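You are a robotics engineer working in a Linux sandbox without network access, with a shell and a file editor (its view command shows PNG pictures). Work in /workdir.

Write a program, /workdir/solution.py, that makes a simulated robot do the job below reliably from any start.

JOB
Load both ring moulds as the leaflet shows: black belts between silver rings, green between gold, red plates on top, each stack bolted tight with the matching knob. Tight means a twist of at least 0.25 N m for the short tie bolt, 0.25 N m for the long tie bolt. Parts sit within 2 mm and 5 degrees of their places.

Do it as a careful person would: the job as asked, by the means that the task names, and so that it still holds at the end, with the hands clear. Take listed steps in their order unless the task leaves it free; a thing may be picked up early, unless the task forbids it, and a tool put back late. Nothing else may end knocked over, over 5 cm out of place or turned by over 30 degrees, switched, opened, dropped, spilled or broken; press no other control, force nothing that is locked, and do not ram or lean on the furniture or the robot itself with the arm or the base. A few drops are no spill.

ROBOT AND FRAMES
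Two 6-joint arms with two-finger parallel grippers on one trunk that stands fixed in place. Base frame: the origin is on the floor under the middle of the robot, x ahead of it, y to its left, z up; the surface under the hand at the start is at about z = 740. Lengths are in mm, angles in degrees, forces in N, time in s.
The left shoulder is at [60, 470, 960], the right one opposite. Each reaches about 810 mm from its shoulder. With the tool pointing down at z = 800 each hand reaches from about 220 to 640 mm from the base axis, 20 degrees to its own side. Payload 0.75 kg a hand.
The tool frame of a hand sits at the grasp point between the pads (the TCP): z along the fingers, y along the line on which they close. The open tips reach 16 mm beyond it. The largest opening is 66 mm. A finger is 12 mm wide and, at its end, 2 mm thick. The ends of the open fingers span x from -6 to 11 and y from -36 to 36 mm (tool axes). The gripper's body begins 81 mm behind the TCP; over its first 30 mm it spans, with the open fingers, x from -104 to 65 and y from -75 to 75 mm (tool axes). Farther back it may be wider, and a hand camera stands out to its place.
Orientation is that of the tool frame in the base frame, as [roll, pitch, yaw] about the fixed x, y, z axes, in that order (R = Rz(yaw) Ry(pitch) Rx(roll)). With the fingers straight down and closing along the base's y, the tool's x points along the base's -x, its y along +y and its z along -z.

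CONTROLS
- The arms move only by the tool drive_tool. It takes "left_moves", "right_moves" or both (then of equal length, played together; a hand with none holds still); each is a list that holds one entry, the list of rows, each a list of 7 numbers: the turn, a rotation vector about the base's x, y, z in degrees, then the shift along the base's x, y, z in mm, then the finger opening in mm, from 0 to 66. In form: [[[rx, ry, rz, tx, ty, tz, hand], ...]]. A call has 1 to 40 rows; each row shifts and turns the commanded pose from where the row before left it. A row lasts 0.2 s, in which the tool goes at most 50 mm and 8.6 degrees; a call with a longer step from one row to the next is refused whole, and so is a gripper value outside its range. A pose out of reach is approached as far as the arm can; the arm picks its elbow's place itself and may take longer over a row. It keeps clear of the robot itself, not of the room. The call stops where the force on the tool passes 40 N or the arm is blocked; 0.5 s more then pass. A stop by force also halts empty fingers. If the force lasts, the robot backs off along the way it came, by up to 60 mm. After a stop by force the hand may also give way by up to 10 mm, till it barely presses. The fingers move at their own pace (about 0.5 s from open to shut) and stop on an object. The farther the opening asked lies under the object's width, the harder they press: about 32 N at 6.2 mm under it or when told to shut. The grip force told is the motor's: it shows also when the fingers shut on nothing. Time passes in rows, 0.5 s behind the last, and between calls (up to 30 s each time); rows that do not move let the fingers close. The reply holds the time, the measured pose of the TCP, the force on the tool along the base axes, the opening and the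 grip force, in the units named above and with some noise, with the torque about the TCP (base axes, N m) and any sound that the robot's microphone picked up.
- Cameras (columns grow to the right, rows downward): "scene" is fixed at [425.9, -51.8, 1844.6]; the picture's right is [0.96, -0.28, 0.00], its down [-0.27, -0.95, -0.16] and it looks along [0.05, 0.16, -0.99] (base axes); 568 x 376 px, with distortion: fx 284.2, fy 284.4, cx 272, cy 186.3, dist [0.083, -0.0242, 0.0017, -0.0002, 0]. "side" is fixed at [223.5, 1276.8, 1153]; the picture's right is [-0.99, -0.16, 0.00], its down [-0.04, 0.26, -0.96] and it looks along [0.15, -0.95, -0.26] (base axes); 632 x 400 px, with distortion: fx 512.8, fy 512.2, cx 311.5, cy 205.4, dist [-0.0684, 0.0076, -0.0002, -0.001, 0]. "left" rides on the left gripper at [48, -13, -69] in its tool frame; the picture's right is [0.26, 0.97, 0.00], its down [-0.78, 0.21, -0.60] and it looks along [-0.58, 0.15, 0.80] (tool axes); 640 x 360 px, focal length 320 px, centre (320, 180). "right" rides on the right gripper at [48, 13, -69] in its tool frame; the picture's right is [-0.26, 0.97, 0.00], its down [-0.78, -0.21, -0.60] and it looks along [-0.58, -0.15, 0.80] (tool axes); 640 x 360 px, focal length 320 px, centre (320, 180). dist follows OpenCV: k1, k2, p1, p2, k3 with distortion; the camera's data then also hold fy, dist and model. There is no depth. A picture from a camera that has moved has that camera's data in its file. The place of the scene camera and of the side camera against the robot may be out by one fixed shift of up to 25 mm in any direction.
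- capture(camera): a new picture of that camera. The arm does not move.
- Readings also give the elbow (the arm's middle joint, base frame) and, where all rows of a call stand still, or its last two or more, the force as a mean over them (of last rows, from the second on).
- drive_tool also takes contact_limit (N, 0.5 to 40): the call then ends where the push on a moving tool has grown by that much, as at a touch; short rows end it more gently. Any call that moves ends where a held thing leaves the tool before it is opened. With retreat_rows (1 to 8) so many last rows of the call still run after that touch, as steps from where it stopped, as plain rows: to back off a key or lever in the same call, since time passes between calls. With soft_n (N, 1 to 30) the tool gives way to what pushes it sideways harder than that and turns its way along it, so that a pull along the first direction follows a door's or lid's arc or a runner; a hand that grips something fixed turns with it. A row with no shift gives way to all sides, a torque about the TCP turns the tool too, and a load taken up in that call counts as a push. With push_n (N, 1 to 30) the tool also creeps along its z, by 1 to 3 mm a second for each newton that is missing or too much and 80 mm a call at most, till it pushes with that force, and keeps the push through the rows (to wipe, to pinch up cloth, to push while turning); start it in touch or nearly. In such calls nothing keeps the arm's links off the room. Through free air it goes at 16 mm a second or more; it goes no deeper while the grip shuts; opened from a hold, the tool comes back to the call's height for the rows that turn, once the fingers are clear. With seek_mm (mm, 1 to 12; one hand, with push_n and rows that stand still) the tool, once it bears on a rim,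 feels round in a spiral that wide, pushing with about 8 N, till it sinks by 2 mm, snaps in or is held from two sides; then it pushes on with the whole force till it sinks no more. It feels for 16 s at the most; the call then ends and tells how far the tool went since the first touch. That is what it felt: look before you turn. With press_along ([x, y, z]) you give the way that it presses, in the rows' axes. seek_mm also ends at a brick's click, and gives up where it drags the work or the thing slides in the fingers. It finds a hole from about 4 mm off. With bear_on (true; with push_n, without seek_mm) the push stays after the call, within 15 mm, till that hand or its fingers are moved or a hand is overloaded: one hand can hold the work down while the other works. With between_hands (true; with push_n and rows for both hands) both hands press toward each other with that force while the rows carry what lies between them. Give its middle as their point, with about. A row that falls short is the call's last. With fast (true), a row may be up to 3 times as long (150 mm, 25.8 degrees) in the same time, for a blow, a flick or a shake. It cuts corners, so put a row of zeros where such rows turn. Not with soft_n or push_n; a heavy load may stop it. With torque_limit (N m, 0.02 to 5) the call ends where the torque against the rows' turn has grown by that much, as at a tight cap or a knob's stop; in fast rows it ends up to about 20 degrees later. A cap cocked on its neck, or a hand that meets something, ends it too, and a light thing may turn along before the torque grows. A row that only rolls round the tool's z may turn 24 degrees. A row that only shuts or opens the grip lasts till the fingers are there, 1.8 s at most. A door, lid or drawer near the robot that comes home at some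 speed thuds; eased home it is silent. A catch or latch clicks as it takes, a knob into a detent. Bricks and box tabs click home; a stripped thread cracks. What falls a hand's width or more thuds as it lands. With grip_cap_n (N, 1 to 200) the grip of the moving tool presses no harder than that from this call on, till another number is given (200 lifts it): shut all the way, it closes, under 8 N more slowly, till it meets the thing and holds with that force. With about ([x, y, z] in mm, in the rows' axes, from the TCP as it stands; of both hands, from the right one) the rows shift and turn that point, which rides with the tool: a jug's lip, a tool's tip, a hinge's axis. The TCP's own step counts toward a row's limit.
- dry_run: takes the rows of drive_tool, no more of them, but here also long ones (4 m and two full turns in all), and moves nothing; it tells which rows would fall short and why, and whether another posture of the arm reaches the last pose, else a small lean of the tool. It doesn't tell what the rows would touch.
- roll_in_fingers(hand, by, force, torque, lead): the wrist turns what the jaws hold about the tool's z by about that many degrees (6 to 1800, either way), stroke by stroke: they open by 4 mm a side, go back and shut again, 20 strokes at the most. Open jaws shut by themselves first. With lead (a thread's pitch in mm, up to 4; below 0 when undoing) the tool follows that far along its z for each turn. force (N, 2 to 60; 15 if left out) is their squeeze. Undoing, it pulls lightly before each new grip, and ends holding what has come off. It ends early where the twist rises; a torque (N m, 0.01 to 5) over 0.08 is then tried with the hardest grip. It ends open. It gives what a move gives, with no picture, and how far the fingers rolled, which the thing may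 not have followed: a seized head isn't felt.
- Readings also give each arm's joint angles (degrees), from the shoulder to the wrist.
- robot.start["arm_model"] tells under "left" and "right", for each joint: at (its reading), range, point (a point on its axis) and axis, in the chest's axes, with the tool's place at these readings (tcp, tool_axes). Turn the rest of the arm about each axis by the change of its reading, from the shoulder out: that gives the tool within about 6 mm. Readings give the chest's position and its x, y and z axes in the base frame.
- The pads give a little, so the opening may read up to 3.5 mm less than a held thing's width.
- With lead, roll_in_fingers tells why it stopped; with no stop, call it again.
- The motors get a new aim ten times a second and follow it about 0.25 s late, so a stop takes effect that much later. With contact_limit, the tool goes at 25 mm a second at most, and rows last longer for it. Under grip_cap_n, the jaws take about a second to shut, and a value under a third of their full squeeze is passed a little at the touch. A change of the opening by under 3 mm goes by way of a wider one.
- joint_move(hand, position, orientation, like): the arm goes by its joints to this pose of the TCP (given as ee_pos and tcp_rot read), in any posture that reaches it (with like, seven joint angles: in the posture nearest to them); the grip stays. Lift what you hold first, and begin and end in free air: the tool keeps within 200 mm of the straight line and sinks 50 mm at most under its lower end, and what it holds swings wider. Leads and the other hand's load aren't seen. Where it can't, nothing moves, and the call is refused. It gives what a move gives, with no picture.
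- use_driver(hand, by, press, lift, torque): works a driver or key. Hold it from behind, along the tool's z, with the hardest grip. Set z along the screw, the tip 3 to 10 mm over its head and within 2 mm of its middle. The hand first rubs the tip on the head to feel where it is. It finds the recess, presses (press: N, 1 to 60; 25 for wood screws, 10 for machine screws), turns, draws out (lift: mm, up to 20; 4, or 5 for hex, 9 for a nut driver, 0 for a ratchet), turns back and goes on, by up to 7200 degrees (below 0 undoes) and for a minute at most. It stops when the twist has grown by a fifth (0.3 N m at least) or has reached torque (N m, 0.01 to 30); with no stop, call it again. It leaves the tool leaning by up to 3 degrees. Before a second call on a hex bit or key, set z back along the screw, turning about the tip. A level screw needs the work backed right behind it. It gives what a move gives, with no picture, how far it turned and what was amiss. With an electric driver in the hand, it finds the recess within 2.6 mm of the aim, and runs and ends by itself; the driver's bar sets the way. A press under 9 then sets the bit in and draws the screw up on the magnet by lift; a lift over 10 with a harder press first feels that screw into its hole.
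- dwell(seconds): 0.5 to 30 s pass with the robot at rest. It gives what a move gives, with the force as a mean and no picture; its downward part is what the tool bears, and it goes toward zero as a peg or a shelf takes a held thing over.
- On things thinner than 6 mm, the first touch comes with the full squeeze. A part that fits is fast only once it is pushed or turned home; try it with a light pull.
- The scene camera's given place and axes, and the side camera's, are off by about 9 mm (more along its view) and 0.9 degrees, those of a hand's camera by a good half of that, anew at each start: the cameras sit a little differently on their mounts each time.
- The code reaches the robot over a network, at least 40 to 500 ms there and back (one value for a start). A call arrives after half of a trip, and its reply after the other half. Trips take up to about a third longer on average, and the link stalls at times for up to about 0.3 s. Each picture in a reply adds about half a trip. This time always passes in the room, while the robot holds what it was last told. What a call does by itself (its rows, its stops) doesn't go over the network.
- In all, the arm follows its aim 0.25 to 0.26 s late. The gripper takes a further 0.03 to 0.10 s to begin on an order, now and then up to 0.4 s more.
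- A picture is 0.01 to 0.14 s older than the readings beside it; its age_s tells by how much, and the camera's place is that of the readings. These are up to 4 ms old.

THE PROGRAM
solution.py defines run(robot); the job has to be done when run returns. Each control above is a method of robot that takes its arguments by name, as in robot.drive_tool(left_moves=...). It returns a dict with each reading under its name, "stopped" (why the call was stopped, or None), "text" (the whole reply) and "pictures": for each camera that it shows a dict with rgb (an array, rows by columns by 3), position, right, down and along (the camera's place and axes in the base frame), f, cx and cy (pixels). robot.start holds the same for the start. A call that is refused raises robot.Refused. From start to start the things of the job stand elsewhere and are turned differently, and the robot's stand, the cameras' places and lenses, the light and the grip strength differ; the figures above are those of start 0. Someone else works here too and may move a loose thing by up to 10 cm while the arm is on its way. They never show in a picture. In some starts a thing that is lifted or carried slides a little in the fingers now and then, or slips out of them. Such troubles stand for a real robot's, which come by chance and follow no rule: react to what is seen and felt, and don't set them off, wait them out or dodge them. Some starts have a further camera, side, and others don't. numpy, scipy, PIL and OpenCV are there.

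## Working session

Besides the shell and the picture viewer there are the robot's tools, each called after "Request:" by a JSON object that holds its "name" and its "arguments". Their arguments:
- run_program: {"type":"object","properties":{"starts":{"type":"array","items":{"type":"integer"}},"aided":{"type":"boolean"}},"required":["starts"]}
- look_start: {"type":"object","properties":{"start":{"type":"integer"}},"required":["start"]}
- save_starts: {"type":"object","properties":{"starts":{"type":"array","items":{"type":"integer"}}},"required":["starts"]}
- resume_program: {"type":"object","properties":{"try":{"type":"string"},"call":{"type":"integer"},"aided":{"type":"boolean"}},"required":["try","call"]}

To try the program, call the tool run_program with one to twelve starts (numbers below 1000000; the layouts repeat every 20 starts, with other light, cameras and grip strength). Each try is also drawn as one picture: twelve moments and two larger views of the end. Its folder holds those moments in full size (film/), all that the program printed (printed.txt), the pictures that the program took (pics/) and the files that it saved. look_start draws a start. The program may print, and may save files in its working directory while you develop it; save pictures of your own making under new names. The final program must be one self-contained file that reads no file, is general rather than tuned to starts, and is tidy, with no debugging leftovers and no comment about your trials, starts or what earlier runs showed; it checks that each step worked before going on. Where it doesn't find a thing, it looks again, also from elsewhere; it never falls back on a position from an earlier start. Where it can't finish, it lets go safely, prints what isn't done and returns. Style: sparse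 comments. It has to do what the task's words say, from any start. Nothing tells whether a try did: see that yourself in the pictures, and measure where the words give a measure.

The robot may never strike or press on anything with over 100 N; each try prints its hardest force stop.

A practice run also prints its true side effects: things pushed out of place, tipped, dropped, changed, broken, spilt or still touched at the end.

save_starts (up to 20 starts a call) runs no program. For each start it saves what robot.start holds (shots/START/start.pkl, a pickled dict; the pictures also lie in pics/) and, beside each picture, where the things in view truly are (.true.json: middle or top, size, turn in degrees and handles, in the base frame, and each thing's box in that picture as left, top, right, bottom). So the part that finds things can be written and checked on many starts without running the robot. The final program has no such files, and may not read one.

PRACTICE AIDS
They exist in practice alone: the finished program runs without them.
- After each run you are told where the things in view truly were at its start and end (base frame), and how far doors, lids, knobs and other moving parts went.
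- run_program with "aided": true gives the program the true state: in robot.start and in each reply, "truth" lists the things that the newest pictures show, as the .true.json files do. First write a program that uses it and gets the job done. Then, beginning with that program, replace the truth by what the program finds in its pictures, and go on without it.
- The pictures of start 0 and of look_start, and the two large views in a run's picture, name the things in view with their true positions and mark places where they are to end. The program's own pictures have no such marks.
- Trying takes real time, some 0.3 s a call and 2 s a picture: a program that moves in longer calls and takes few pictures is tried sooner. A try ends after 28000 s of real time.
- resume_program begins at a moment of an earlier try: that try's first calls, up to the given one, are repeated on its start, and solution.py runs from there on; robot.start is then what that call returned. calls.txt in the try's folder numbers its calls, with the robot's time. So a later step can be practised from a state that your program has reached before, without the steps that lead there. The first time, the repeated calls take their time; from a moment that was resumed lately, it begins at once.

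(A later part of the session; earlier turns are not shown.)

```bash
cd /workdir; for s in 1 8; do echo == $s; grep -E "^R |DROP|FOUND|TROUBLE|lying|ANCHOR|strays|stroke|twist|hunt .*bolt|   in |   down " runs/027_start$s/dbg.txt | cut -c1-170; done
```

```text
== 1
FOUND upturned red plate [ 408.8 -475.   739.3] 0.17 0.78
R upset red plate True
FOUND red plate [ 398.2 -506.3  740. ] 1.02 0.76
R ok red plate 0
DROP short tie bolt [571.6 109.3 905.3] gap 0.0
TROUBLE injected drop
   v43 hunt short tie bolt [563.7  39.  756. ] lean [-22.9  51.4] sc 0.0 tint 0.1
   v43 hunt short tie bolt [566.2  41.2 878.6] lean [-1.3 -0.6] sc 0.03 tint 0.17
   v44 hunt short tie bolt [521.6  92.8 758.2] lean [-0.5 56.3] sc 0.27 tint 0.62
   v45 hunt short tie bolt [532.6  23.5 810.7] lean [ 1.3 -0.6] sc 0.0 tint 0.0
   v45 hunt short tie bolt [545.6  38.8 875.3] lean [0.2 1.1] sc 0.02 tint 0.14
   v46 hunt short tie bolt [538.9  88.6 790.4] lean [-6.1  1.7] sc 0.29 tint 0.44
   v46 hunt short tie bolt [566.4  80.5 877. ] lean [0.3 4.3] sc 0.13 tint 0.62
   v47 hunt short tie bolt [517.1  44.5 771. ] lean [-53.4  18.5] sc 0.27 tint 0.53
   v47 hunt short tie bolt [571.4  88.7 874. ] lean [-1.4  0.1] sc 0.05 tint 0.33
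   v48 hunt short tie bolt [530.8  81.  755.2] lean [-11.5  54.5] sc 0.1 tint 0.78
strays [ 376. -146.  750.] [588. 222. 750.] [620. 190. 750.] [ 386. -102.  750.] [550.  64. 756.] [547.3 -59.2 756. ]
   v49 hunt short tie bolt [448.5 -90.  764.7] lean [55.9 -4.2] sc 0.04 tint 0.22
   v50 hunt short tie bolt [383.6 -77.8 789.3] lean [-1.  -1.7] sc 0.0 tint 0.0
   v51 hunt short tie bolt [ 436.3 -122.   791.5] lean [-0.9  1.8] sc 0.16 tint 0.64
   v52 hunt short tie bolt [ 298.2 -163.9  753.5] lean [53.7 17. ] sc 0.05 tint 0.33
   v53 hunt short tie bolt [ 296.3 -196.4  768.7] lean [-24.9  50.4] sc 0.12 tint 0.92
   v54 hunt short tie bolt [ 342.4 -228.1  747.4] lean [-55.9  -7. ] sc 0.0 tint 0.0
   v55 hunt short tie bolt [584.7 226.5 750.3] lean [-42.4  36.2] sc 0.56 tint 1.0
   v56 hunt short tie bolt [584.8 227.8 747.8] lean [-41.4  37. ] sc 0.41 tint 0.96
   v57 hunt short tie bolt [583.4 224.8 751.1] lean [-43.2  35.6] sc 0.57 tint 0.99
FOUND short tie bolt [583.4 224.8 751.1] 77.7 0.57
left lying [583.4 224.8 751.1] [-0.8  0.6  0.2] cost 80 slant 77.7
   v59 hunt short tie bolt [401.5 469.6 750.2] lean [55.9  0.3] sc 0.51 tint 1.0
   v60 hunt short tie bolt [400.5 470.8 751.7] lean [56.4  2.7] sc 0.34 tint 0.99
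   v61 hunt short tie bolt [401.5 468.  750.6] lean [55.5  1.5] sc 0.43 tint 1.0
FOUND short tie bolt [401.5 469.6 750.2] 77.53 0.51
left lying [401.5 469.6 750.2] [1.  0.  0.2] cost 0 slant 42.53
DROP short tie bolt [520.8 312.3 827.4] gap 0.0
TROUBLE injected drop
   v66 hunt short tie bolt [599.5 289.5 773.4] lean [-56.5   2.6] sc 0.2 tint 0.38
   v67 hunt short tie bolt [540.8 269.5 804. ] lean [-4.5 -1.7] sc 0.21 tint 0.39
   v68 hunt short tie bolt [611.8 288.7 762.8] lean [-52.9  17.8] sc 0.16 tint 0.36
strays [ 376. -146.  750.] [416. 308. 750.] [ 386. -102.  750.] [ 420. -136.  750.] [550.  64. 756.] [547.3 -59.2 756. ]
   v69 hunt short tie bolt [ 442.9 -141.5  792.7] lean [0.1 2.4] sc 0.16 tint 0.67
   v70 hunt short tie bolt [ 332.1 -176.4  762.4] lean [-56.4   4.8] sc 0.0 tint 0.0
   v71 hunt short tie bolt [451.9 -92.6 810.6] lean [-3.4 -0.8] sc 0.0 tint 0.0
   v72 hunt short tie bolt [ 294.8 -148.   772. ] lean [54.  15.8] sc 0.09 tint 0.48
   v73 hunt short tie bolt [ 297.7 -202.   765.8] lean [-22.9  51.6] sc 0.13 tint 0.81
   v74 hunt short tie bolt [ 345.5 -222.5  760.6] lean [-55.6  -1.5] sc 0.0 tint 0.0
   v75 hunt short tie bolt [408.3 309.2 763.7] lean [ 18.7 -51.1] sc 0.38 tint 1.0
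   v76 hunt short tie bolt [415.6 308.3 749.3] lean [ 22.1 -51.4] sc 0.53 tint 1.0
   v77 hunt short tie bolt [414.9 304.7 750.1] lean [ 21.1 -51.7] sc 0.46 tint 1.0
FOUND short tie bolt [415.6 308.3 749.3] 77.46 0.53
left lying [415.6 308.3 749.3] [ 0.4 -0.9  0.2] cost 40 slant 77.46
   v79 hunt short tie bolt [399.4 472.4 749.8] lean [56.   0.9] sc 0.45 tint 0.99
   v80 hunt short tie bolt [398.  474.1 751.8] lean [56.4 -1.9] sc 0.33 tint 1.0
   v81 hunt short tie bolt [399.6 470.5 749.3] lean [56.1  0.9] sc 0.46 tint 0.99
FOUND short tie bolt [399.6 470.5 749.3] 78.31 0.46
left lying [399.6 470.5 749.3] [1.  0.  0.2] cost 0 slant 43.31
   in [ -0.1  -1.3 -10.3]
   down [ 0.8 -1.2  5.4]
   twist 0.05 gap 35.4 f [-4.0, 1.2, -1.0] 
   stroke [ 0.9 -1.4  4.1] turned 49.78 stalls 0 resisted False
   twist 0.05 gap 35.4 f [-8.4, 5.8, 0.4] 
   stroke [ 0.9 -1.5  4.1] turned 50.01 stalls 0 resisted False
   twist 0.04 gap 35.7 f [-6.3, 4.3, 0.0] 
   stroke [ 0.8 -1.5  3.8] turned 50.36 stalls 0 resisted False
R ok short tie bolt
DROP long tie bolt [ 593.5 -192.6  928.4] gap 0.0
TROUBLE injected drop
   v94 hunt long tie bolt [ 586.1 -210.1  763.5] lean [ 3.1 55.6] sc 0.0 tint 0.0
   v95 hunt long tie bolt [ 596.1 -197.5  758.8] lean [ -0.1 -55.9] sc 0.17 tint 0.63
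   v96 hunt long tie bolt [ 602.4 -220.1  747.4] lean [15.7 55. ] sc 0.0 tint 0.0
strays [ 376. -146.  750.] [ 386. -102.  750.] [ 420. -136.  750.] [ 342. -116.  750.] [550.  64. 756.] [547.3 -59.2 756. ]
   v97 hunt long tie bolt [ 318.  -149.8  748.6] lean [-48.4  28.6] sc 0.03 tint 0.25
   v98 hunt long tie bolt [458.1 -65.1 818.4] lean [-0.2  1.2] sc 0.0 tint 0.0
   v99 hunt long tie bolt [ 456.1 -214.   822.9] lean [-2.1 -1.8] sc 0.14 tint 0.33
   v100 hunt long tie bolt [ 368.9 -223.8  823.2] lean [0.9 1.7] sc 0.21 tint 0.45
   v101 hunt long tie bolt [ 300.6 -208.5  748.5] lean [-31.4  45.6] sc 0.0 tint 0.1
   v102 hunt long tie bolt [ 342.3 -229.3  749.7] lean [-56.3   1.2] sc 0.0 tint 0.0
   v103 hunt long tie bolt [457.  -35.7 814.8] lean [-1.1  0.6] sc 0.0 tint 0.0
   v104 hunt long tie bolt [469.5 -50.5 818.9] lean [-2.5  0.1] sc 0.0 tint 0.0
   v105 hunt long tie bolt [ 469.8 -166.1  805. ] lean [-0.1 -3.3] sc 0.0 tint 0.0
   v106 hunt long tie bolt [ 387.5 -186.2  818.9] lean [ 1.7 -1.8] sc 0.0 tint 0.0
   v107 hunt long tie bolt [ 315.2 -179.   770.5] lean [-53.7 -17.1] sc 0.0 tint 0.0
   v108 hunt long tie bolt [ 325.5 -182.9  817. ] lean [-0.4 -3. ] sc 0.05 tint 0.41
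   v109 hunt long tie bolt [447.5 -62.6 827.8] lean [-1.  -1.4] sc 0.0 tint 0.0
   v110 hunt long tie bolt [482.1 -61.  816.8] lean [-0.4 -0.8] sc 0.0 tint 0.0
   v111 hunt long tie bolt [ 489.1 -209.9  813.9] lean [-2.8  0.8] sc 0.19 tint 0.39
   v112 hunt long tie bolt [ 496.6 -137.   822.8] lean [-1.   0.5] sc 0.23 tint 0.6
   v113 hunt long tie bolt [ 498.8 -211.4  769.9] lean [54.5 15.1] sc 0.0 tint 0.0
   v114 hunt long tie bolt [ 418.1 -204.5  819.6] lean [0.7 3. ] sc 0.25 tint 0.48
   v115 hunt long tie bolt [ 287.8 -117.2  772.9] lean [-27.3 -49.9] sc 0.06 tint 0.57
   v116 hunt long tie bolt [290.5 -31.1 804.8] lean [ 1.5 -0.2] sc 0.01 tint 0.13
   v117 hunt long tie bolt [ 300.2 -153.4  746.4] lean [-53.2  17.2] sc 0.12 tint 0.63
   v118 hunt long tie bolt [ 288.9 -155.5  761.3] lean [56.3  1.5] sc 0.0 tint 0.0
   v119 hunt long tie bolt [ 305.  -187.2  748.9] lean [-11.  -55.1] sc 0.0 tint 0.0
   v120 hunt long tie bolt [ 313.4 -163.4  804.8] lean [0.2 0.1] sc 0.03 tint 0.21
   v121 hunt long tie bolt [575.1 132.9 770.1] lean [-15.   53.3] sc 0.15 tint 0.42
   v122 hunt long tie bolt [523.  130.7 820.1] lean [-4.3 -3.3] sc 0.2 tint 0.58
   v123 hunt long tie bolt [563.1 127.  756.1] lean [34.2 45.3] sc 0.16 tint 0.52
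   v123 hunt long tie bolt [530.8  87.6 907.8] lean [-1.5  1.3] sc 0.05 tint 0.25
   v124 hunt long tie bolt [518.5  66.2 814.5] lean [1.5 0.4] sc 0.24 tint 0.54
   v125 hunt long tie bolt [595.8 137.5 761.3] lean [-20.5 -52.5] sc 0.17 tint 0.68
   v126 hunt long tie bolt [579.9 125.1 767.9] lean [-54.9   9.4] sc 0.21 tint 0.64
   v128 hunt long tie bolt [550.5  10.8 819.5] lean [-1.1  3.4] sc 0.29 tint 0.47
   v128 hunt long tie bolt [524.3 -80.9 906. ] lean [-1.  -0.4] sc 0.01 tint 0.14
   v129 hunt long tie bolt [ 495.9 -135.9  825.8] lean [ 0.6 -0.2] sc 0.0 tint 0.0
   v130 hunt long tie bolt [532.2 -98.9 825.3] lean [1.8 0.6] sc 0.22 tint 0.64
   v132 hunt long tie bolt [574.6 -96.6 806.5] lean [-0.6 -0.7] sc 0.26 tint 0.63
TROUBLE the long tie bolt cannot be got hold of
strays [ 376. -146.  750.] [ 386. -102.  750.] [ 420. -136.  750.] [ 342. -116.  750.] [550.  64. 756.] [547.3 -59.2 756. ]
   v135 hunt long tie bolt [ 296.9 -123.5  760.8] lean [-25.9 -50.1] sc 0.03 tint 0.24
   v136 hunt long tie bolt [452.5 -79.3 826.4] lean [-2.2  3.1] sc 0.0 tint 0.0
   v137 hunt long tie bolt [ 461.4 -214.8  819.7] lean [-3.5 -1.4] sc 0.13 tint 0.34
   v138 hunt long tie bolt [ 372.5 -232.   818.8] lean [0.3 3.8] sc 0.17 tint 0.38
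   v139 hunt long tie bolt [ 295.4 -211.4  761.2] lean [-24.2  50.4] sc 0.0 tint 0.1
   v140 hunt long tie bolt [ 346.3 -223.7  761.8] lean [-55.8  -8.3] sc 0.0 tint 0.0
   v141 hunt long tie bolt [462.2 -28.8 810.2] lean [1.3 0.8] sc 0.0 tint 0.0
   v142 hunt long tie bolt [464.4 -56.1 824.1] lean [-0.9 -2.2] sc 0.0 tint 0.0
   v143 hunt long tie bolt [ 464.3 -164.3  808.7] lean [ 8.4 -2.4] sc 0.0 tint 0.0
   v144 hunt long tie bolt [461.8 -90.  824.7] lean [ 2.1 -0.2] sc 0.0 tint 0.0
   v145 hunt long tie bolt [ 323.1 -158.7  747.4] lean [-53.   18.1] sc 0.01 tint 0.13
   v146 hunt long tie bolt [ 322.4 -179.3  803.9] lean [1.7 0.1] sc 0.07 tint 0.4
   v147 hunt long tie bolt [446.6 -62.9 828.3] lean [-0.5 -2.2] sc 0.0 tint 0.0
   v148 hunt long tie bolt [483.6 -59.8 815.7] lean [ 0.3 -1.4] sc 0.0 tint 0.0
   v149 hunt long tie bolt [ 487.4 -209.6  816.2] lean [ 1.9 -0.5] sc 0.21 tint 0.41
   v150 hunt long tie bolt [ 510.1 -145.4  815.7] lean [-4.7  3.9] sc 0.24 tint 0.6
   v151 hunt long tie bolt [ 499.6 -217.6  766.3] lean [39.2 39.4] sc 0.0 tint 0.0
   v152 hunt long tie bolt [ 416.5 -203.   820.8] lean [-1.6 -3.4] sc 0.22 tint 0.68
   v153 hunt long tie bolt [ 314.  -154.8  758.5] lean [-53.4  18.1] sc 0.06 tint 0.26
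   v154 hunt long tie bolt [311.4 -31.2 808.2] lean [0.8 0.7] sc 0.01 tint 0.11
   v155 hunt long tie bolt [ 291.4 -142.8  778.7] lean [-52.7 -16. ] sc 0.1 tint 0.45
   v156 hunt long tie bolt [ 295.1 -130.9  768.2] lean [-11.8  55.1] sc 0.18 tint 0.42
   v157 hunt long tie bolt [ 303.4 -182.3  751.3] lean [ -9.9 -55. ] sc 0.01 tint 0.13
   v158 hunt long tie bolt [ 295.2 -199.9  759.2] lean [57.1 -3.3] sc 0.0 tint 0.01
   v159 hunt long tie bolt [582.9 130.4 762. ] lean [-11.3  55.1] sc 0.16 tint 0.54
   v160 hunt long tie bolt [520.  128.6 820.8] lean [ 1.3 -0.1] sc 0.22 tint 0.5
   v161 hunt long tie bolt [567.4 125.6 747.6] lean [32.5 46.2] sc 0.15 tint 0.59
   v161 hunt long tie bolt [531.   86.6 907.6] lean [-1.4  1.7] sc 0.05 tint 0.25
   v162 hunt long tie bolt [578.2 126.9 767.8] lean [-48.7 -27.8] sc 0.27 tint 0.46
   v163 hunt long tie bolt [589.8 107.8 754.8] lean [-7.4 54.8] sc 0.38 tint 0.58
   v164 hunt long tie bolt [575.3 122.5 771.6] lean [-55.3   8.4] sc 0.19 tint 0.69
FOUND long tie bolt [589.8 107.8 754.8] 74.64 0.38
left lying [589.8 107.8 754.8] [-0.1  1.   0.3] cost 184 slant 60.04
TROUBLE the fingers missed the long tie bolt
strays [ 376. -146.  750.] [ 386. -102.  750.] [ 420. -136.  750.] [ 342. -116.  750.] [550.  64. 756.] [547.3 -59.2 756. ]
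   v168 hunt long tie bolt [ 297.6 -123.4  755.9] lean [-26. -50.] sc 0.04 tint 0.28
   v169 hunt long tie bolt [451.5 -80.7 826.6] lean [1.1 1.8] sc 0.0 tint 0.0
   v170 hunt long tie bolt [ 450.8 -213.   826.4] lean [-2.4 -1.4] sc 0.13 tint 0.31
   v171 hunt long tie bolt [ 370.5 -233.6  817.4] lean [-1.3  0.7] sc 0.21 tint 0.54
   v172 hunt long tie bolt [ 296.6 -210.7  763.5] lean [-24.9  50.8] sc 0.0 tint 0.08
   v173 hunt long tie bolt [ 346.1 -225.3  760.3] lean [-55.8  -8.3] sc 0.0 tint 0.0
   v174 hunt long tie bolt [451.8 -39.3 817.8] lean [0.4 0.5] sc 0.0 tint 0.0
   v175 hunt long tie bolt [467.6 -52.8 820.1] lean [-0.8 -2.9] sc 0.0 tint 0.0
   v176 hunt long tie bolt [ 473.1 -167.   803.3] lean [-5.1 -3. ] sc 0.0 tint 0.0
   v177 hunt long tie bolt [ 384.9 -176.7  826.7] lean [2.3 2.5] sc 0.0 tint 0.0
   v178 hunt long tie bolt [ 304.9 -170.9  771.1] lean [-42.4 -37.4] sc 0.0 tint 0.0
   v179 hunt long tie bolt [ 324.  -174.8  810.3] lean [-0.2  0.1] sc 0.07 tint 0.38
   v180 hunt long tie bolt [450.9 -57.8 823.6] lean [ 2.9 -1.4] sc 0.0 tint 0.0
   v181 hunt long tie bolt [484.3 -64.1 817.4] lean [-2.5  1.7] sc 0.0 tint 0.0
   v182 hunt long tie bolt [ 475.6 -207.7  821.9] lean [ 0.7 -1.5] sc 0.2 tint 0.4
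   v183 hunt long tie bolt [ 497.8 -137.7  822.5] lean [-0.2  0.3] sc 0.24 tint 0.61
   v184 hunt long tie bolt [ 493.6 -214.   772.8] lean [40.1 38.3] sc 0.0 tint 0.0
   v185 hunt long tie bolt [ 418.  -201.2  821.1] lean [1.2 2. ] sc 0.24 tint 0.45
   v186 hunt long tie bolt [ 305.7 -171.9  776.9] lean [-55.8   6.8] sc 0.07 tint 0.26
   v187 hunt long tie bolt [304.1 -41.1 819.7] lean [0.8 0.6] sc 0.0 tint 0.04
   v188 hunt long tie bolt [ 287.7 -151.4  773.9] lean [-51.2  15.9] sc 0.1 tint 0.53
   v189 hunt long tie bolt [ 295.7 -131.2  764.3] lean [-11.8  54.5] sc 0.18 tint 0.39
   v190 hunt long tie bolt [ 300.4 -179.   761.6] lean [-10.6 -55.3] sc 0.03 tint 0.15
   v191 hunt long tie bolt [ 296.  -198.8  761.7] lean [57.2 -1.8] sc 0.0 tint 0.06
   v192 hunt long tie bolt [573.1 132.  774.3] lean [-12.2  54.8] sc 0.14 tint 0.43
   v193 hunt long tie bolt [528.1 132.9 802.1] lean [-2.5 -1.4] sc 0.24 tint 0.55
   v194 hunt long tie bolt [562.1 128.7 762.1] lean [32.4 45.7] sc 0.16 tint 0.57
   v194 hunt long tie bolt [529.5  90.7 909.4] lean [-0.8  0.2] sc 0.07 tint 0.27
   v195 hunt long tie bolt [519.2  66.8 813.9] lean [2.2 1.5] sc 0.24 tint 0.55
   v196 hunt long tie bolt [585.7  90.1 762.4] lean [-13.1  55. ] sc 0.2 tint 0.47
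   v197 hunt long tie bolt [577.6 123.4 769. ] lean [-55.1   9.8] sc 0.2 tint 0.63
   v199 hunt long tie bolt [550.5  11.2 819.4] lean [-1.3  3.5] sc 0.25 tint 0.47
   v199 hunt long tie bolt [526. -77. 903.] lean [-1.1  0.5] sc 0.0 tint 0.11
   v200 hunt long tie bolt [ 497.7 -138.7  823.1] lean [-0.9  0.9] sc 0.0 tint 0.0
   v201 hunt long tie bolt [ 536.1 -101.6  822.5] lean [ 3.2 -3.9] sc 0.19 tint 0.68
   v203 hunt long tie bolt [573.3 -93.1 808.3] lean [ 0.3 -1.1] sc 0.26 tint 0.62
TROUBLE the long tie bolt cannot be got hold of
strays [ 376. -146.  750.] [ 386. -102.  750.] [ 420. -136.  750.] [ 342. -116.  750.] [550.  64. 756.] [547.3 -59.2 756. ]
   v206 hunt long tie bolt [ 304.3 -160.   773.9] lean [-53.4  16.3] sc 0.14 tint 0.47
   v207 hunt long tie bolt [457.9 -68.  819.5] lean [-2.8  1.7] sc 0.0 tint 0.0
   v208 hunt long tie bolt [ 449.1 -213.   826.3] lean [-2.1 -1.5] sc 0.16 tint 0.32
   v209 hunt long tie bolt [ 369.9 -230.8  819.6] lean [-1.7  2.7] sc 0.19 tint 0.4
   v210 hunt long tie bolt [ 453.4 -162.8  819.8] lean [ 0.7 -1.6] sc 0.17 tint 0.44
   v211 hunt long tie bolt [ 344.1 -232.6  752.3] lean [-55.6  -1.7] sc 0.0 tint 0.0
   v212 hunt long tie bolt [441.9 -49.2 824.4] lean [-1.4 -1.1] sc 0.0 tint 0.0
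   v213 hunt long tie bolt [468.4 -53.1 820.5] lean [-1.8 -0.3] sc 0.0 tint 0.0
   v214 hunt long tie bolt [ 468.1 -165.5  806. ] lean [ 4.  -2.6] sc 0.0 tint 0.0
   v215 hunt long tie bolt [ 383.3 -177.1  826.4] lean [0.8 1.5] sc 0.0 tint 0.0
   v216 hunt long tie bolt [ 462.6 -143.7  820.6] lean [ 4. -0.] sc 0.04 tint 0.19
< truncated lines 194-266 >
... 37.8 759.3] lean [54.8 14.1] sc 0.12 tint 0.65
   v35 hunt short tie bolt [452.3  -3.6 869.1] lean [-2.4 -2.3] sc 0.05 tint 0.19
   v36 hunt short tie bolt [434.3 110.5 752.4] lean [47.9 30.3] sc 0.41 tint 0.99
   v36 hunt short tie bolt [413.5  32.9 879. ] lean [-1.3 -1.1] sc 0.0 tint 0.06
   v37 hunt short tie bolt [483.3  60.  804.1] lean [-4.7 -2. ] sc 0.24 tint 0.43
   v37 hunt short tie bolt [424.  -12.1 873.6] lean [-0.4  2.4] sc 0.09 tint 0.41
   v38 hunt short tie bolt [510.3 130.  758.6] lean [-47.3 -27.8] sc 0.12 tint 0.31
FOUND short tie bolt [434.3 110.5 752.4] 81.51 0.41
left lying [434.3 110.5 752.4] [0.8 0.5 0.1] cost 92 slant 81.51
TROUBLE the short tie bolt is not where it was
strays [428. 112. 750.] [504. 138. 750.] [458. 146. 750.] [548. 148. 750.] [438.8  10.3 755.7] [ 446.3 -110.7  755.8]
   v42 hunt short tie bolt [422.  118.2 751.6] lean [46.1 30.8] sc 0.54 tint 1.0
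   v43 hunt short tie bolt [486.1 154.2 775.2] lean [-48.  -28.6] sc 0.16 tint 0.37
   v44 hunt short tie bolt [421.4 117.9 754. ] lean [47.4 30.3] sc 0.38 tint 0.99
   v45 hunt short tie bolt [434.6 109.9 752.6] lean [47.7 29.8] sc 0.43 tint 1.0
   v46 hunt short tie bolt [433.2 110.4 755. ] lean [48.1 29.6] sc 0.32 tint 0.96
   v47 hunt short tie bolt [435.7 108.4 752. ] lean [47.4 29.6] sc 0.49 tint 0.99
FOUND short tie bolt [422.  118.2 751.6] 75.22 0.54
left lying [422.  118.2 751.6] [0.8 0.5 0.3] cost 40 slant 75.22
   v49 hunt short tie bolt [404.4 430.6 747.7] lean [56.3 -5.3] sc 0.37 tint 1.0
   v50 hunt short tie bolt [397.8 427.7 760.3] lean [54.5 -5.2] sc 0.42 tint 1.0
   v51 hunt short tie bolt [403.3 429.1 749.3] lean [56.  -6.4] sc 0.36 tint 0.99
FOUND short tie bolt [397.8 427.7 760.3] 72.73 0.42
left lying [397.8 427.7 760.3] [ 1.  -0.1  0.3] cost 0 slant 37.75
DROP short tie bolt [416.6 411.3 814.5] gap 0.0
TROUBLE injected drop
   v56 hunt short tie bolt [412.2 360.7 768.9] lean [-56.6  -4.1] sc 0.17 tint 0.5
   v57 hunt short tie bolt [378.3 433.3 751.4] lean [54.7 -3.8] sc 0.53 tint 0.99
   v58 hunt short tie bolt [371.6 384.9 793.9] lean [ 2.5 -1.5] sc 0.0 tint 0.01
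FOUND short tie bolt [378.3 433.3 751.4] 73.23 0.53
left lying [378.3 433.3 751.4] [ 1.  -0.1  0.3] cost 0 slant 38.28
   in [ -2.1   1.1 -12.7]
   down [ 0.8 -0.8  5.3]
   twist 0.08 gap 35.5 f [-4.6, 5.0, 0.8] 
   stroke [ 0.4 -1.3  4.4] turned 46.07 stalls 0 resisted False
   twist 0.03 gap 35.5 f [-5.4, 4.7, 0.5] 
   stroke [ 0.5 -1.3  4.2] turned 46.53 stalls 0 resisted False
   twist 0.06 gap 35.8 f [-5.4, 6.7, -4.9] 
   stroke [ 0.3 -0.9  4.1] turned 45.46 stalls 0 resisted False
R ok short tie bolt
DROP long tie bolt [ 487.  -199.5  928.2] gap 0.0
TROUBLE injected drop
   v71 hunt long tie bolt [ 416.2 -140.9  763.6] lean [-10.8 -55. ] sc 0.0 tint 0.0
   v72 hunt long tie bolt [ 421.3 -170.7  751.9] lean [-55.1  -7.1] sc 0.29 tint 0.52
   v72 hunt long tie bolt [ 446.2 -129.   910.9] lean [-0.7 -2.4] sc 0.0 tint 0.0
   v73 hunt long tie bolt [ 397.3 -199.1  759.1] lean [-41.6  39. ] sc 0.22 tint 0.9
strays [504. 138. 750.] [ 400. -172.  750.] [536. 170. 750.] [492. 182. 750.] [438.8  10.3 755.7] [ 446.3 -110.7  755.8]
   v74 hunt long tie bolt [484.4 206.7 809.2] lean [-4.3 -0.6] sc 0.21 tint 0.51
   v75 hunt long tie bolt [484.  187.  802.5] lean [-3.2 -1.3] sc 0.22 tint 0.49
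   v76 hunt long tie bolt [474.7 176.9 806.2] lean [0.4 1.7] sc 0.26 tint 0.42
   v77 hunt long tie bolt [ 447.8 -192.8  763.4] lean [-19.2  53.3] sc 0.0 tint 0.0
   v78 hunt long tie bolt [ 392.4 -176.1  764.8] lean [  0.2 -56.4] sc 0.28 tint 0.92
   v79 hunt long tie bolt [ 403.5 -188.2  763.1] lean [-48.5  26.9] sc 0.27 tint 1.0
   v80 hunt long tie bolt [ 395.9 -224.7  759.4] lean [-32.9  44.8] sc 0.0 tint 0.0
   v81 hunt long tie bolt [ 402.7 -183.   757.9] lean [-41.2  39.5] sc 0.29 tint 1.0
   v82 hunt long tie bolt [ 428.9 -184.2  760.1] lean [-56.3  -9.4] sc 0.04 tint 0.17
   v83 hunt long tie bolt [495.9 214.7 810. ] lean [2.8 2.8] sc 0.11 tint 0.29
   v84 hunt long tie bolt [485.8 190.7 820.8] lean [ 1.  -0.2] sc 0.21 tint 0.49
   v85 hunt long tie bolt [528.7 186.9 759.3] lean [-0.  56.1] sc 0.15 tint 0.49
   v86 hunt long tie bolt [485.9 222.6 806.3] lean [-2.9 -3. ] sc 0.1 tint 0.29
   v87 hunt long tie bolt [469.1 196.1 820.3] lean [-1.4  1. ] sc 0.21 tint 0.51
   v88 hunt long tie bolt [470.5 190.9 802.5] lean [-1.1  2.9] sc 0.21 tint 0.48
   v89 hunt long tie bolt [478.6  88.5 763. ] lean [ 0.1 56.8] sc 0.0 tint 0.0
   v90 hunt long tie bolt [473.7  83.1 767.7] lean [-2.6 56.1] sc 0.0 tint 0.0
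   v91 hunt long tie bolt [390.7 -73.7 808.1] lean [1.9 3.3] sc 0.25 tint 0.43
   v91 hunt long tie bolt [415.   34.5 907.5] lean [1.3 0.7] sc 0.0 tint 0.0
   v92 hunt long tie bolt [451.7  56.7 805.9] lean [-3.1 -3. ] sc 0.28 tint 0.44
   v92 hunt long tie bolt [415.1  31.6 907.9] lean [-0.8  2. ] sc 0.0 tint 0.0
   v93 hunt long tie bolt [494.1  78.7 815.1] lean [-4.  -0.9] sc 0.27 tint 0.56
   v93 hunt long tie bolt [417.1  -7.5 909.6] lean [-1.1 -2.8] sc 0.01 tint 0.13
   v94 hunt long tie bolt [500.9  72.6 749.5] lean [-14.4  54.1] sc 0.0 tint 0.0
   v95 hunt long tie bolt [ 422.4 -149.7  765.6] lean [  0.7 -56.5] sc 0.0 tint 0.0
   v96 hunt long tie bolt [464.8 -25.1 816. ] lean [-0.4  1.1] sc 0.09 tint 0.29
   v96 hunt long tie bolt [ 426.1 -135.3  903.8] lean [0.  2.6] sc 0.04 tint 0.2
   v97 hunt long tie bolt [ 404.8 -191.2  755.3] lean [-34.   43.2] sc 0.31 tint 1.0
   v98 hunt long tie bolt [ 425.2 -155.2  758.1] lean [-56.3   4.6] sc 0.03 tint 0.19
   v99 hunt long tie bolt [ 394.4 -175.7  766.8] lean [-24.5  49.1] sc 0.31 tint 1.0
   v100 hunt long tie bolt [ 429.1 -184.4  755.4] lean [-54.  -14.9] sc 0.1 tint 0.25
TROUBLE the long tie bolt cannot be got hold of
strays [ 400. -172.  750.] [504. 138. 750.] [536. 170. 750.] [492. 182. 750.] [438.8  10.3 755.7] [ 446.3 -110.7  755.8]
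   v103 hunt long tie bolt [ 450.9 -191.3  759.3] lean [-18.6  53.4] sc 0.0 tint 0.0
   v104 hunt long tie bolt [ 394.1 -175.   757.2] lean [ -1.1 -55.1] sc 0.26 tint 0.92
   v105 hunt long tie bolt [ 410.3 -189.   750.4] lean [-49.   25.6] sc 0.37 tint 1.0
ANCHOR [-1.4 -0.9 10.7] [-62.  576.5 139.3  -0.1  18.2   0.1]
   v106 hunt long tie bolt [ 395.8 -180.8  763.7] lean [-22.7  52.2] sc 0.35 tint 1.0
   v107 hunt long tie bolt [ 402.  -181.9  756.1] lean [-40.9  39.9] sc 0.32 tint 1.0
   v108 hunt long tie bolt [ 395.6 -185.4  758.2] lean [-0.2 57.1] sc 0.24 tint 1.0
FOUND long tie bolt [ 410.3 -189.   750.4] 74.88 0.37
right lying [ 410.3 -189.   750.4] [-0.9  0.4  0.3] cost 160 slant 74.88
TROUBLE the long tie bolt is not where it was
strays [ 400. -170.  750.] [504. 138. 750.] [548. 148. 750.] [514. 182. 750.] [438.8  10.3 755.7] [ 446.3 -110.7  755.8]
   v112 hunt long tie bolt [ 407.5 -212.9  757.1] lean [-48.8 -29.6] sc 0.0 tint 0.0
   v113 hunt long tie bolt [ 392.4 -175.5  764.3] lean [  0.2 -56.3] sc 0.23 tint 0.93
   v114 hunt long tie bolt [ 401.2 -187.8  766.8] lean [-48.3  28.2] sc 0.26 tint 1.0
   v115 hunt long tie bolt [ 396.1 -224.4  758.9] lean [-33.6  44.2] sc 0.0 tint 0.0
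   v116 hunt long tie bolt [ 401.  -181.6  756.8] lean [-41.2  37.8] sc 0.32 tint 1.0
   v117 hunt long tie bolt [ 395.3 -176.   764.6] lean [0.5 0.8] sc 0.34 tint 1.0
   v118 hunt long tie bolt [482.  205.4 811.9] lean [4.  1.9] sc 0.18 tint 0.52
   v119 hunt long tie bolt [474.4 181.7 821.1] lean [-2.4  0.4] sc 0.23 tint 0.51
   v120 hunt long tie bolt [505.8 139.1 761.6] lean [-41.  37.] sc 0.0 tint 0.0
   v121 hunt long tie bolt [519.5 142.7 766.9] lean [-53.7  15.3] sc 0.18 tint 0.55
   v122 hunt long tie bolt [495.9 182.4 810.9] lean [0.8 3.9] sc 0.2 tint 0.48
   v123 hunt long tie bolt [495.8 143.4 747.8] lean [ 13.7 -54.9] sc 0.22 tint 0.6
   v124 hunt long tie bolt [483.  218.4 809.8] lean [3.9 4.6] sc 0.18 tint 0.49
   v125 hunt long tie bolt [481.6 194.2 820.6] lean [-1.3  0.9] sc 0.19 tint 0.52
   v126 hunt long tie bolt [478.  195.9 809.7] lean [-0.8 -2.1] sc 0.18 tint 0.48
   v127 hunt long tie bolt [481.   89.  759.4] lean [-0.9 56.6] sc 0.0 tint 0.0
   v128 hunt long tie bolt [477.   85.  760.6] lean [-4.7 56. ] sc 0.0 tint 0.0
   v129 hunt long tie bolt [390.4 -79.8 804.6] lean [2.1 5.9] sc 0.27 tint 0.43
   v129 hunt long tie bolt [414.4  27.1 907.8] lean [0.  3.4] sc 0.0 tint 0.0
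   v130 hunt long tie bolt [451.3  56.2 806.5] lean [-2.  -3.2] sc 0.27 tint 0.44
   v130 hunt long tie bolt [418.   40.7 905. ] lean [-0.7 -0.3] sc 0.0 tint 0.0
   v131 hunt long tie bolt [494.5  70.8 820.4] lean [-3.8 -0.4] sc 0.28 tint 0.59
   v131 hunt long tie bolt [417.8  -0.9 907.3] lean [-0.8 -1.9] sc 0.0 tint 0.11
   v132 hunt long tie bolt [497.9  69.5 757.7] lean [-15.   54.5] sc 0.0 tint 0.0
   v133 hunt long tie bolt [ 424.1 -148.9  761.2] lean [  0.7 -56.5] sc 0.0 tint 0.0
   v134 hunt long tie bolt [462.1 -32.6 818.6] lean [-0.8  2.1] sc 0.13 tint 0.37
   v134 hunt long tie bolt [ 426.1 -132.2  904.8] lean [0.8 1.1] sc 0.05 tint 0.28
   v135 hunt long tie bolt [ 404.7 -191.6  755.9] lean [-34.1  43.3] sc 0.29 tint 1.0
   v136 hunt long tie bolt [ 420.9 -160.2  753.6] lean [-55.7  -3.1] sc 0.06 tint 0.23
   v137 hunt long tie bolt [ 391.9 -172.   771.2] lean [-23.6  50.6] sc 0.3 tint 1.0
   v138 hunt long tie bolt [ 426.5 -160.5  763. ] lean [-53.7 -13.6] sc 0.17 tint 0.56
TROUBLE the long tie bolt cannot be got hold of
strays [ 400. -172.  750.] [504. 138. 750.] [536. 170. 750.] [492. 182. 750.] [438.8  10.3 755.7] [ 446.3 -110.7  755.8]
   v141 hunt long tie bolt [ 387.  -176.4  767.8] lean [  1.7 -56.8] sc 0.25 tint 0.87
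   v142 hunt long tie bolt [ 389.7 -180.7  770.5] lean [ -0.1 -56.4] sc 0.23 tint 0.94
   v143 hunt long tie bolt [ 425.6 -190.1  751.8] lean [ 1.3 57.1] sc 0.11 tint 0.26
ANCHOR [-1.1 -2.8 11.1] [-62.  576.5 139.3  -0.1  18.2   0.1]
   v144 hunt long tie bolt [ 395.8 -224.5  760.4] lean [-33.7  44.2] sc 0.0 tint 0.0
ANCHOR [ -1.6   0.5 -10.8] [-70.5 583.3 128.1  14.   17.4 -39.9]
   v145 hunt long tie bolt [ 401.2 -180.9  757.6] lean [-42.   36.9] sc 0.33 tint 1.0
   v146 hunt long tie bolt [ 395.5 -187.5  756.5] lean [ 0.2 57.1] sc 0.24 tint 1.0
   v147 hunt long tie bolt [484.2 207.5 809. ] lean [-3.1 -0.5] sc 0.21 tint 0.5
   v148 hunt long tie bolt [479.4 182.2 814.2] lean [-1.6  0.4] sc 0.21 tint 0.48
   v149 hunt long tie bolt [500.9 139.7 767. ] lean [-31.8  44.4] sc 0.0 tint 0.0
   v150 hunt long tie bolt [495.9 215.4 810.2] lean [ 0.7 -3.6] sc 0.16 tint 0.34
   v151 hunt long tie bolt [485.  189.9 822.5] lean [2.4 0.3] sc 0.21 tint 0.5
   v152 hunt long tie bolt [534.  182.2 744.9] lean [ 1.8 56.4] sc 0.17 tint 0.35
   v153 hunt long tie bolt [470.7 221.  822.4] lean [0.2 3.1] sc 0.15 tint 0.51
   v154 hunt long tie bolt [471.4 197.3 819.8] lean [-2.7 -2.1] sc 0.18 tint 0.48
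   v155 hunt long tie bolt [473.2 193.4 805.4] lean [-5.1 -0.2] sc 0.19 tint 0.47
   v156 hunt long tie bolt [475.7  88.3 767.6] lean [ 0.3 56.9] sc 0.0 tint 0.0
   v157 hunt long tie bolt [478.2  84.2 758.3] lean [-5.  56.2] sc 0.0 tint 0.0
   v158 hunt long tie bolt [398.6 -74.7 817.5] lean [ 1.8 -0.1] sc 0.18 tint 0.36
   v158 hunt long tie bolt [414.2  34.9 908.1] lean [1.5 1. ] sc 0.0 tint 0.0
   v159 hunt long tie bolt [440.5  41.1 820.7] lean [-1.7  0.6] sc 0.32 tint 0.68
   v159 hunt long tie bolt [419.1  39.1 905.3] lean [2.7 0.3] sc 0.0 tint 0.0
   v160 hunt long tie bolt [494.7  71.3 818.7] lean [-3.6 -1. ] sc 0.24 tint 0.63
   v160 hunt long tie bolt [445.7   6.3 919.2] lean [-0.2 -2.1] sc 0.03 tint 0.22
   v161 hunt long tie bolt [494.5  77.4 751. ] lean [ 1.6 56.4] sc 0.03 tint 0.23
   v162 hunt long tie bolt [ 402.7 -145.7  770.1] lean [ 10.7 -55.5] sc 0.04 tint 0.18
   v163 hunt long tie bolt [465.7 -20.6 813.4] lean [-0.2 -0.2] sc 0.07 tint 0.3
   v163 hunt long tie bolt [ 425.2 -131.7  903.1] lean [ 0.7 -1.1] sc 0.04 tint 0.23
   v164 hunt long tie bolt [ 403.9 -191.1  757.8] lean [-34.1  43.8] sc 0.27 tint 1.0
   v165 hunt long tie bolt [ 394.3 -163.8  775.1] lean [ 0.5 -3.5] sc 0.21 tint 1.0
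   v166 hunt long tie bolt [ 395.9 -179.2  767.2] lean [-23.9  50.8] sc 0.31 tint 1.0
   v167 hunt long tie bolt [ 430.9 -174.9  765.3] lean [-53.5 -18. ] sc 0.04 tint 0.16
TROUBLE the long tie bolt cannot be got hold of
strays [504. 138. 750.] [ 400. -172.  750.] [536. 170. 750.] [492. 182. 750.] [438.8  10.3 755.7] [ 446.3 -110.7  755.8]
   v170 hunt long tie bolt [487.1 211.4 806.7] lean [-1. -3.] sc 0.21 tint 0.46
   v171 hunt long tie bolt [478.6 182.6 811.2] lean [0.6 1.9] sc 0.23 tint 0.53
   v172 hunt long tie bolt [480.1 177.5 808.8] lean [-3.4  0.4] sc 0.05 tint 0.19
   v173 hunt long tie bolt [ 452.9 -191.7  751.1] lean [-9.7 55.4] sc 0.0 tint 0.0
   v174 hunt long tie bolt [ 389.9 -180.8  770.3] lean [ -0.8 -56. ] sc 0.27 tint 0.92
   v175 hunt long tie bolt [ 427.  -189.9  749.9] lean [ 1.6 57.1] sc 0.08 tint 0.24
   v176 hunt long tie bolt [ 395.8 -224.4  759.8] lean [-33.8  44.1] sc 0.0 tint 0.0
   v177 hunt long tie bolt [ 401.6 -182.   756.9] lean [-41.1  39.7] sc 0.33 tint 1.0
   v178 hunt long tie bolt [ 395.4 -185.9  758.2] lean [ 0.4 57.1] sc 0.23 tint 1.0
   v179 hunt long tie bolt [520.9 163.1 748.4] lean [-48.8 -27. ] sc 0.13 tint 0.34
   v180 hunt long tie bolt [491.7 196.4 806.8] lean [-0.3 -2.2] sc 0.23 tint 0.45
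   v181 hunt long tie bolt [532.7 182.6 745.9] lean [ 1.5 56.7] sc 0.09 tint 0.27
   v182 hunt long tie bolt [477.1 218.9 810. ] lean [2.7 3.9] sc 0.21 tint 0.52
   v183 hunt long tie bolt [468.6 198.3 820.7] lean [-0.2 -1.4] sc 0.18 tint 0.5
   v184 hunt long tie bolt [469.3 187.4 803.8] lean [0.3 5.6] sc 0.22 tint 0.47
   v185 hunt long tie bolt [482.3  89.3 756.6] lean [-1.6 56.5] sc 0.0 tint 0.0
   v186 hunt long tie bolt [476.1  85.  764.8] lean [-5.  55.1] sc 0.0 tint 0.0
   v187 hunt long tie bolt [399.1 -73.5 818.8] lean [ 2.1 -1.5] sc 0.15 tint 0.36
   v187 hunt long tie bolt [415.1  27.9 907.3] lean [1.3 1.8] sc 0.0 tint 0.0
   v188 hunt long tie bolt [449.9  55.5 808.3] lean [-2.9 -0.6] sc 0.3 tint 0.47
   v188 hunt long tie bolt [416.   34.6 906.6] lean [ 1.  -1.1] sc 0.0 tint 0.0
   v189 hunt long tie bolt [494.1  78.1 815.5] lean [-4.7 -0.8] sc 0.24 tint 0.55
   v189 hunt long tie bolt [446.8  11.2 918.1] lean [-0.9 -1.4] sc 0.03 tint 0.21
   v190 hunt long tie bolt [502.   78.4 752.7] lean [-10.   55.4] sc 0.03 tint 0.24
   v191 hunt long tie bolt [ 424.7 -148.8  760.8] lean [  0.7 -56.6] sc 0.0 tint 0.0
   v192 hunt long tie bolt [ 416.  -165.7  767.2] lean [-56.2   4.7] sc 0.02 tint 0.13
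   v192 hunt long tie bolt [ 425.9 -135.8  904.3] lean [-0.   2.4] sc 0.04 tint 0.22
   v193 hunt long tie bolt [ 401.6 -189.6  762.8] lean [-34.1  44.3] sc 0.26 tint 1.0
   v194 hunt long tie bolt [ 394.4 -172.3  763.2] lean [ 3.8 -6.2] sc 0.29 tint 1.0
   v195 hunt long tie bolt [ 395.9 -179.4  766.2] lean [-24.4  50.5] sc 0.31 tint 1.0
   v196 hunt long tie bolt [ 427.  -161.6  764.6] lean [-53.9 -13.4] sc 0.18 tint 0.57
TROUBLE the long tie bolt cannot be got hold of
R FAIL the long tie bolt could not be screwed down
```

```bash
cd /workdir; for s in 10 15; do echo == $s; grep -E "^R |DROP|FOUND|TROUBLE|lying|ANCHOR|strays|stroke|twist|   in |   down " runs/027_start$s/dbg.txt | cut -c1-170; done
```

```text
== 10
TROUBLE upset the right hand cannot reach [492.0, -470.0, 787.0]
DROP short tie bolt [579.7 156.4 896.2] gap 0.0
TROUBLE injected drop
strays [570. 208. 750.] [560. 164. 750.] [537.8  53.  755.8] [537.5 -38.1 756. ]
FOUND short tie bolt [575.6 199.5 750.8] 76.8 0.58
left lying [575.6 199.5 750.8] [-0.4 -0.9  0.2] cost 60 slant 76.8
TROUBLE stopped in row 8 (left hand): the held thing left the tool; the commanded pose is now the measured one
FOUND short tie bolt [586.4 199.5 751.2] 78.66 0.59
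left lying [586.4 199.5 751.2] [-0.3 -0.9  0.2] cost 132 slant 81.04
FOUND short tie bolt [381.  475.7 752.1] 77.17 0.42
left lying [381.  475.7 752.1] [1.  0.1 0.2] cost 0 slant 42.28
DROP short tie bolt [492.2 349.6 836. ] gap 0.0
TROUBLE injected drop
strays [668. 118. 750.] [698. 152. 750.] [634.  88. 750.] [712. 108. 750.] [537.8  53.  755.8] [537.5 -38.1 756. ]
TROUBLE the short tie bolt cannot be got hold of
strays [668. 118. 750.] [698. 152. 750.] [634.  88. 750.] [712. 108. 750.] [537.8  53.  755.8] [537.5 -38.1 756. ]
TROUBLE the short tie bolt cannot be got hold of
strays [668. 118. 750.] [698. 152. 750.] [634.  88. 750.] [712. 108. 750.] [537.8  53.  755.8] [537.5 -38.1 756. ]
TROUBLE the short tie bolt cannot be got hold of
R FAIL the short tie bolt could not be screwed down
DROP long tie bolt [ 585.7 -163.2  927.8] gap 0.0
TROUBLE injected drop
strays [668. 118. 750.] [ 524. -206.  750.] [ 560. -234.  750.] [698. 152. 750.] [537.8  53.  755.8] [537.5 -38.1 756. ]
FOUND long tie bolt [ 527.4 -196.2  753.2] 80.48 0.43
right lying [ 527.4 -196.2  753.2] [-0.5  0.8  0.2] cost 112 slant 80.7
FOUND long tie bolt [ 427.2 -335.   755.9] 86.94 0.56
right lying [ 427.2 -335.   755.9] [0.9 0.3 0.1] cost 40 slant 86.94
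FOUND long tie bolt [ 329.7 -218.5  749.7] 76.12 0.66
right lying [ 329.7 -218.5  749.7] [0.7 0.7 0.2] cost 60 slant 41.12
TROUBLE stopped in row 1 (right hand): the force on the tool passed its limit at 40 N (the readings are from after the stop); the commanded pose is now the measured one
strays [668. 118. 750.] [ 334. -208.  750.] [698. 152. 750.] [634.  88. 750.] [537.8  53.  755.8] [537.5 -38.1 756. ]
FOUND long tie bolt [ 337.6 -202.9  751.8] 75.1 0.48
right lying [ 337.6 -202.9  751.8] [0.7 0.6 0.3] cost 20 slant 40.16
DROP long tie bolt [ 355.7 -186.9  845.9] gap 0.0
TROUBLE injected drop
strays [668. 118. 750.] [698. 152. 750.] [634.  88. 750.] [712. 108. 750.] [537.8  53.  755.8] [537.5 -38.1 756. ]
TROUBLE the long tie bolt cannot be got hold of
strays [668. 118. 750.] [698. 152. 750.] [634.  88. 750.] [712. 108. 750.] [537.8  53.  755.8] [537.5 -38.1 756. ]
TROUBLE the long tie bolt cannot be got hold of
strays [668. 118. 750.] [698. 152. 750.] [634.  88. 750.] [712. 108. 750.] [537.8  53.  755.8] [537.5 -38.1 756. ]
TROUBLE the long tie bolt cannot be got hold of
R FAIL the long tie bolt could not be screwed down
== 15
TROUBLE upset the right hand cannot reach [492.0, -504.0, 787.0]
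DROP short tie bolt [527.6  88.  900. ] gap 0.0
TROUBLE injected drop
strays [432. 380. 750.] [466. 410. 750.] [402. 346. 750.] [495.4  11.1 755.9] [488.5 -98.1 755.8]
FOUND short tie bolt [436.5 372.7 750.4] 78.97 0.44
left lying [436.5 372.7 750.4] [0.8 0.6 0.2] cost 160 slant 78.97
FOUND short tie bolt [398.7 456.5 749.7] 76.58 0.46
left lying [398.7 456.5 749.7] [ 1.  -0.1  0.2] cost 0 slant 41.62
DROP short tie bolt [474.6 352.3 855.2] gap 0.0
TROUBLE injected drop
strays [478. 326. 750.] [495.4  11.1 755.9] [488.5 -98.1 755.8]
FOUND short tie bolt [454.4 336.9 755.3] 79.36 0.43
left lying [454.4 336.9 755.3] [ 0.9 -0.3  0.2] cost 120 slant 44.36
TROUBLE the fingers missed the short tie bolt
strays [408. 412. 750.] [398. 368. 750.] [418. 456. 750.] [452. 422. 750.] [495.4  11.1 755.9] [488.5 -98.1 755.8]
FOUND short tie bolt [413.9 405.  749.6] 76.6 0.6
left lying [413.9 405.  749.6] [-0.9 -0.3  0.2] cost 40 slant 76.6
strays [382. 538. 750.] [350. 506. 750.] [394. 494. 750.] [422. 560. 750.] [495.4  11.1 755.9] [488.5 -98.1 755.8]
FOUND short tie bolt [460.4  39.9 767.7] 82.11 0.41
left lying [460.4  39.9 767.7] [-0.   1.   0.1] cost 84 slant 71.94
TROUBLE the fingers missed the short tie bolt
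strays [382. 538. 750.] [350. 506. 750.] [394. 494. 750.] [422. 560. 750.] [495.4  11.1 755.9] [488.5 -98.1 755.8]
ANCHOR [-1.4 -1.7  8.1] [-52.9 575.2 142.9  -0.1  14.1   0.1]
TROUBLE the short tie bolt cannot be got hold of
strays [382. 540. 750.] [352. 506. 750.] [400. 498. 750.] [424. 558. 750.] [495.4  11.1 755.9] [488.5 -98.1 755.8]
ANCHOR [ 1.7 -1.4 10.7] [-52.9 575.2 142.9  -0.1  14.1   0.1]
TROUBLE the short tie bolt cannot be got hold of
R FAIL the short tie bolt could not be screwed down
DROP long tie bolt [ 503.3 -121.9  942.8] gap 0.0
TROUBLE injected drop
strays [382. 538. 750.] [388.  40. 750.] [350. 506. 750.] [394. 494. 750.] [495.4  11.1 755.9] [488.5 -98.1 755.8]
FOUND long tie bolt [385.9  37.  752. ] 78.96 0.55
right lying [385.9  37.  752. ] [0.9 0.5 0.2] cost 84 slant 88.2
FOUND long tie bolt [ 305.1 -275.2  751.9] 79.04 0.49
right lying [ 305.1 -275.2  751.9] [0.7 0.7 0.2] cost 40 slant 44.3
DROP long tie bolt [ 367.2 -214.3  844.7] gap 0.0
TROUBLE injected drop
strays [382. 538. 750.] [ 290. -292.  750.] [350. 506. 750.] [394. 494. 750.] [495.4  11.1 755.9] [488.5 -98.1 755.8]
FOUND long tie bolt [ 290.2 -291.2  749.4] 77.47 0.47
right lying [ 290.2 -291.2  749.4] [0.8 0.5 0.2] cost 72 slant 77.47
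FOUND long tie bolt [ 304.3 -113.8  752.3] 78.26 0.56
right lying [ 304.3 -113.8  752.3] [0.4 0.9 0.2] cost 92 slant 78.26
FOUND long tie bolt [ 301.  -265.8  751.8] 78.4 0.49
right lying [ 301.  -265.8  751.8] [0.6 0.8 0.2] cost 40 slant 78.4
FOUND long tie bolt [ 302.4 -111.4  753. ] 78.28 0.55
right lying [ 302.4 -111.4  753. ] [0.6 0.8 0.2] cost 40 slant 43.29
   in [ -0.3  -0.4 -13.2]
   down [1.  0.2 5.2]
   twist 0.09 gap 35.6 f [-1.5, -2.7, 0.1] 
   stroke [1.2 0.1 4.5] turned 49.95 stalls 0 resisted False
   twist 0.03 gap 35.6 f [-3.0, -3.1, 0.8] 
   stroke [1.3 0.2 4.3] turned 50.91 stalls 0 resisted False
   twist 0.04 gap 35.6 f [-3.9, -4.5, 0.1] 
   stroke [0.9 0.3 4.2] turned 51.55 stalls 0 resisted False
R ok long tie bolt
```

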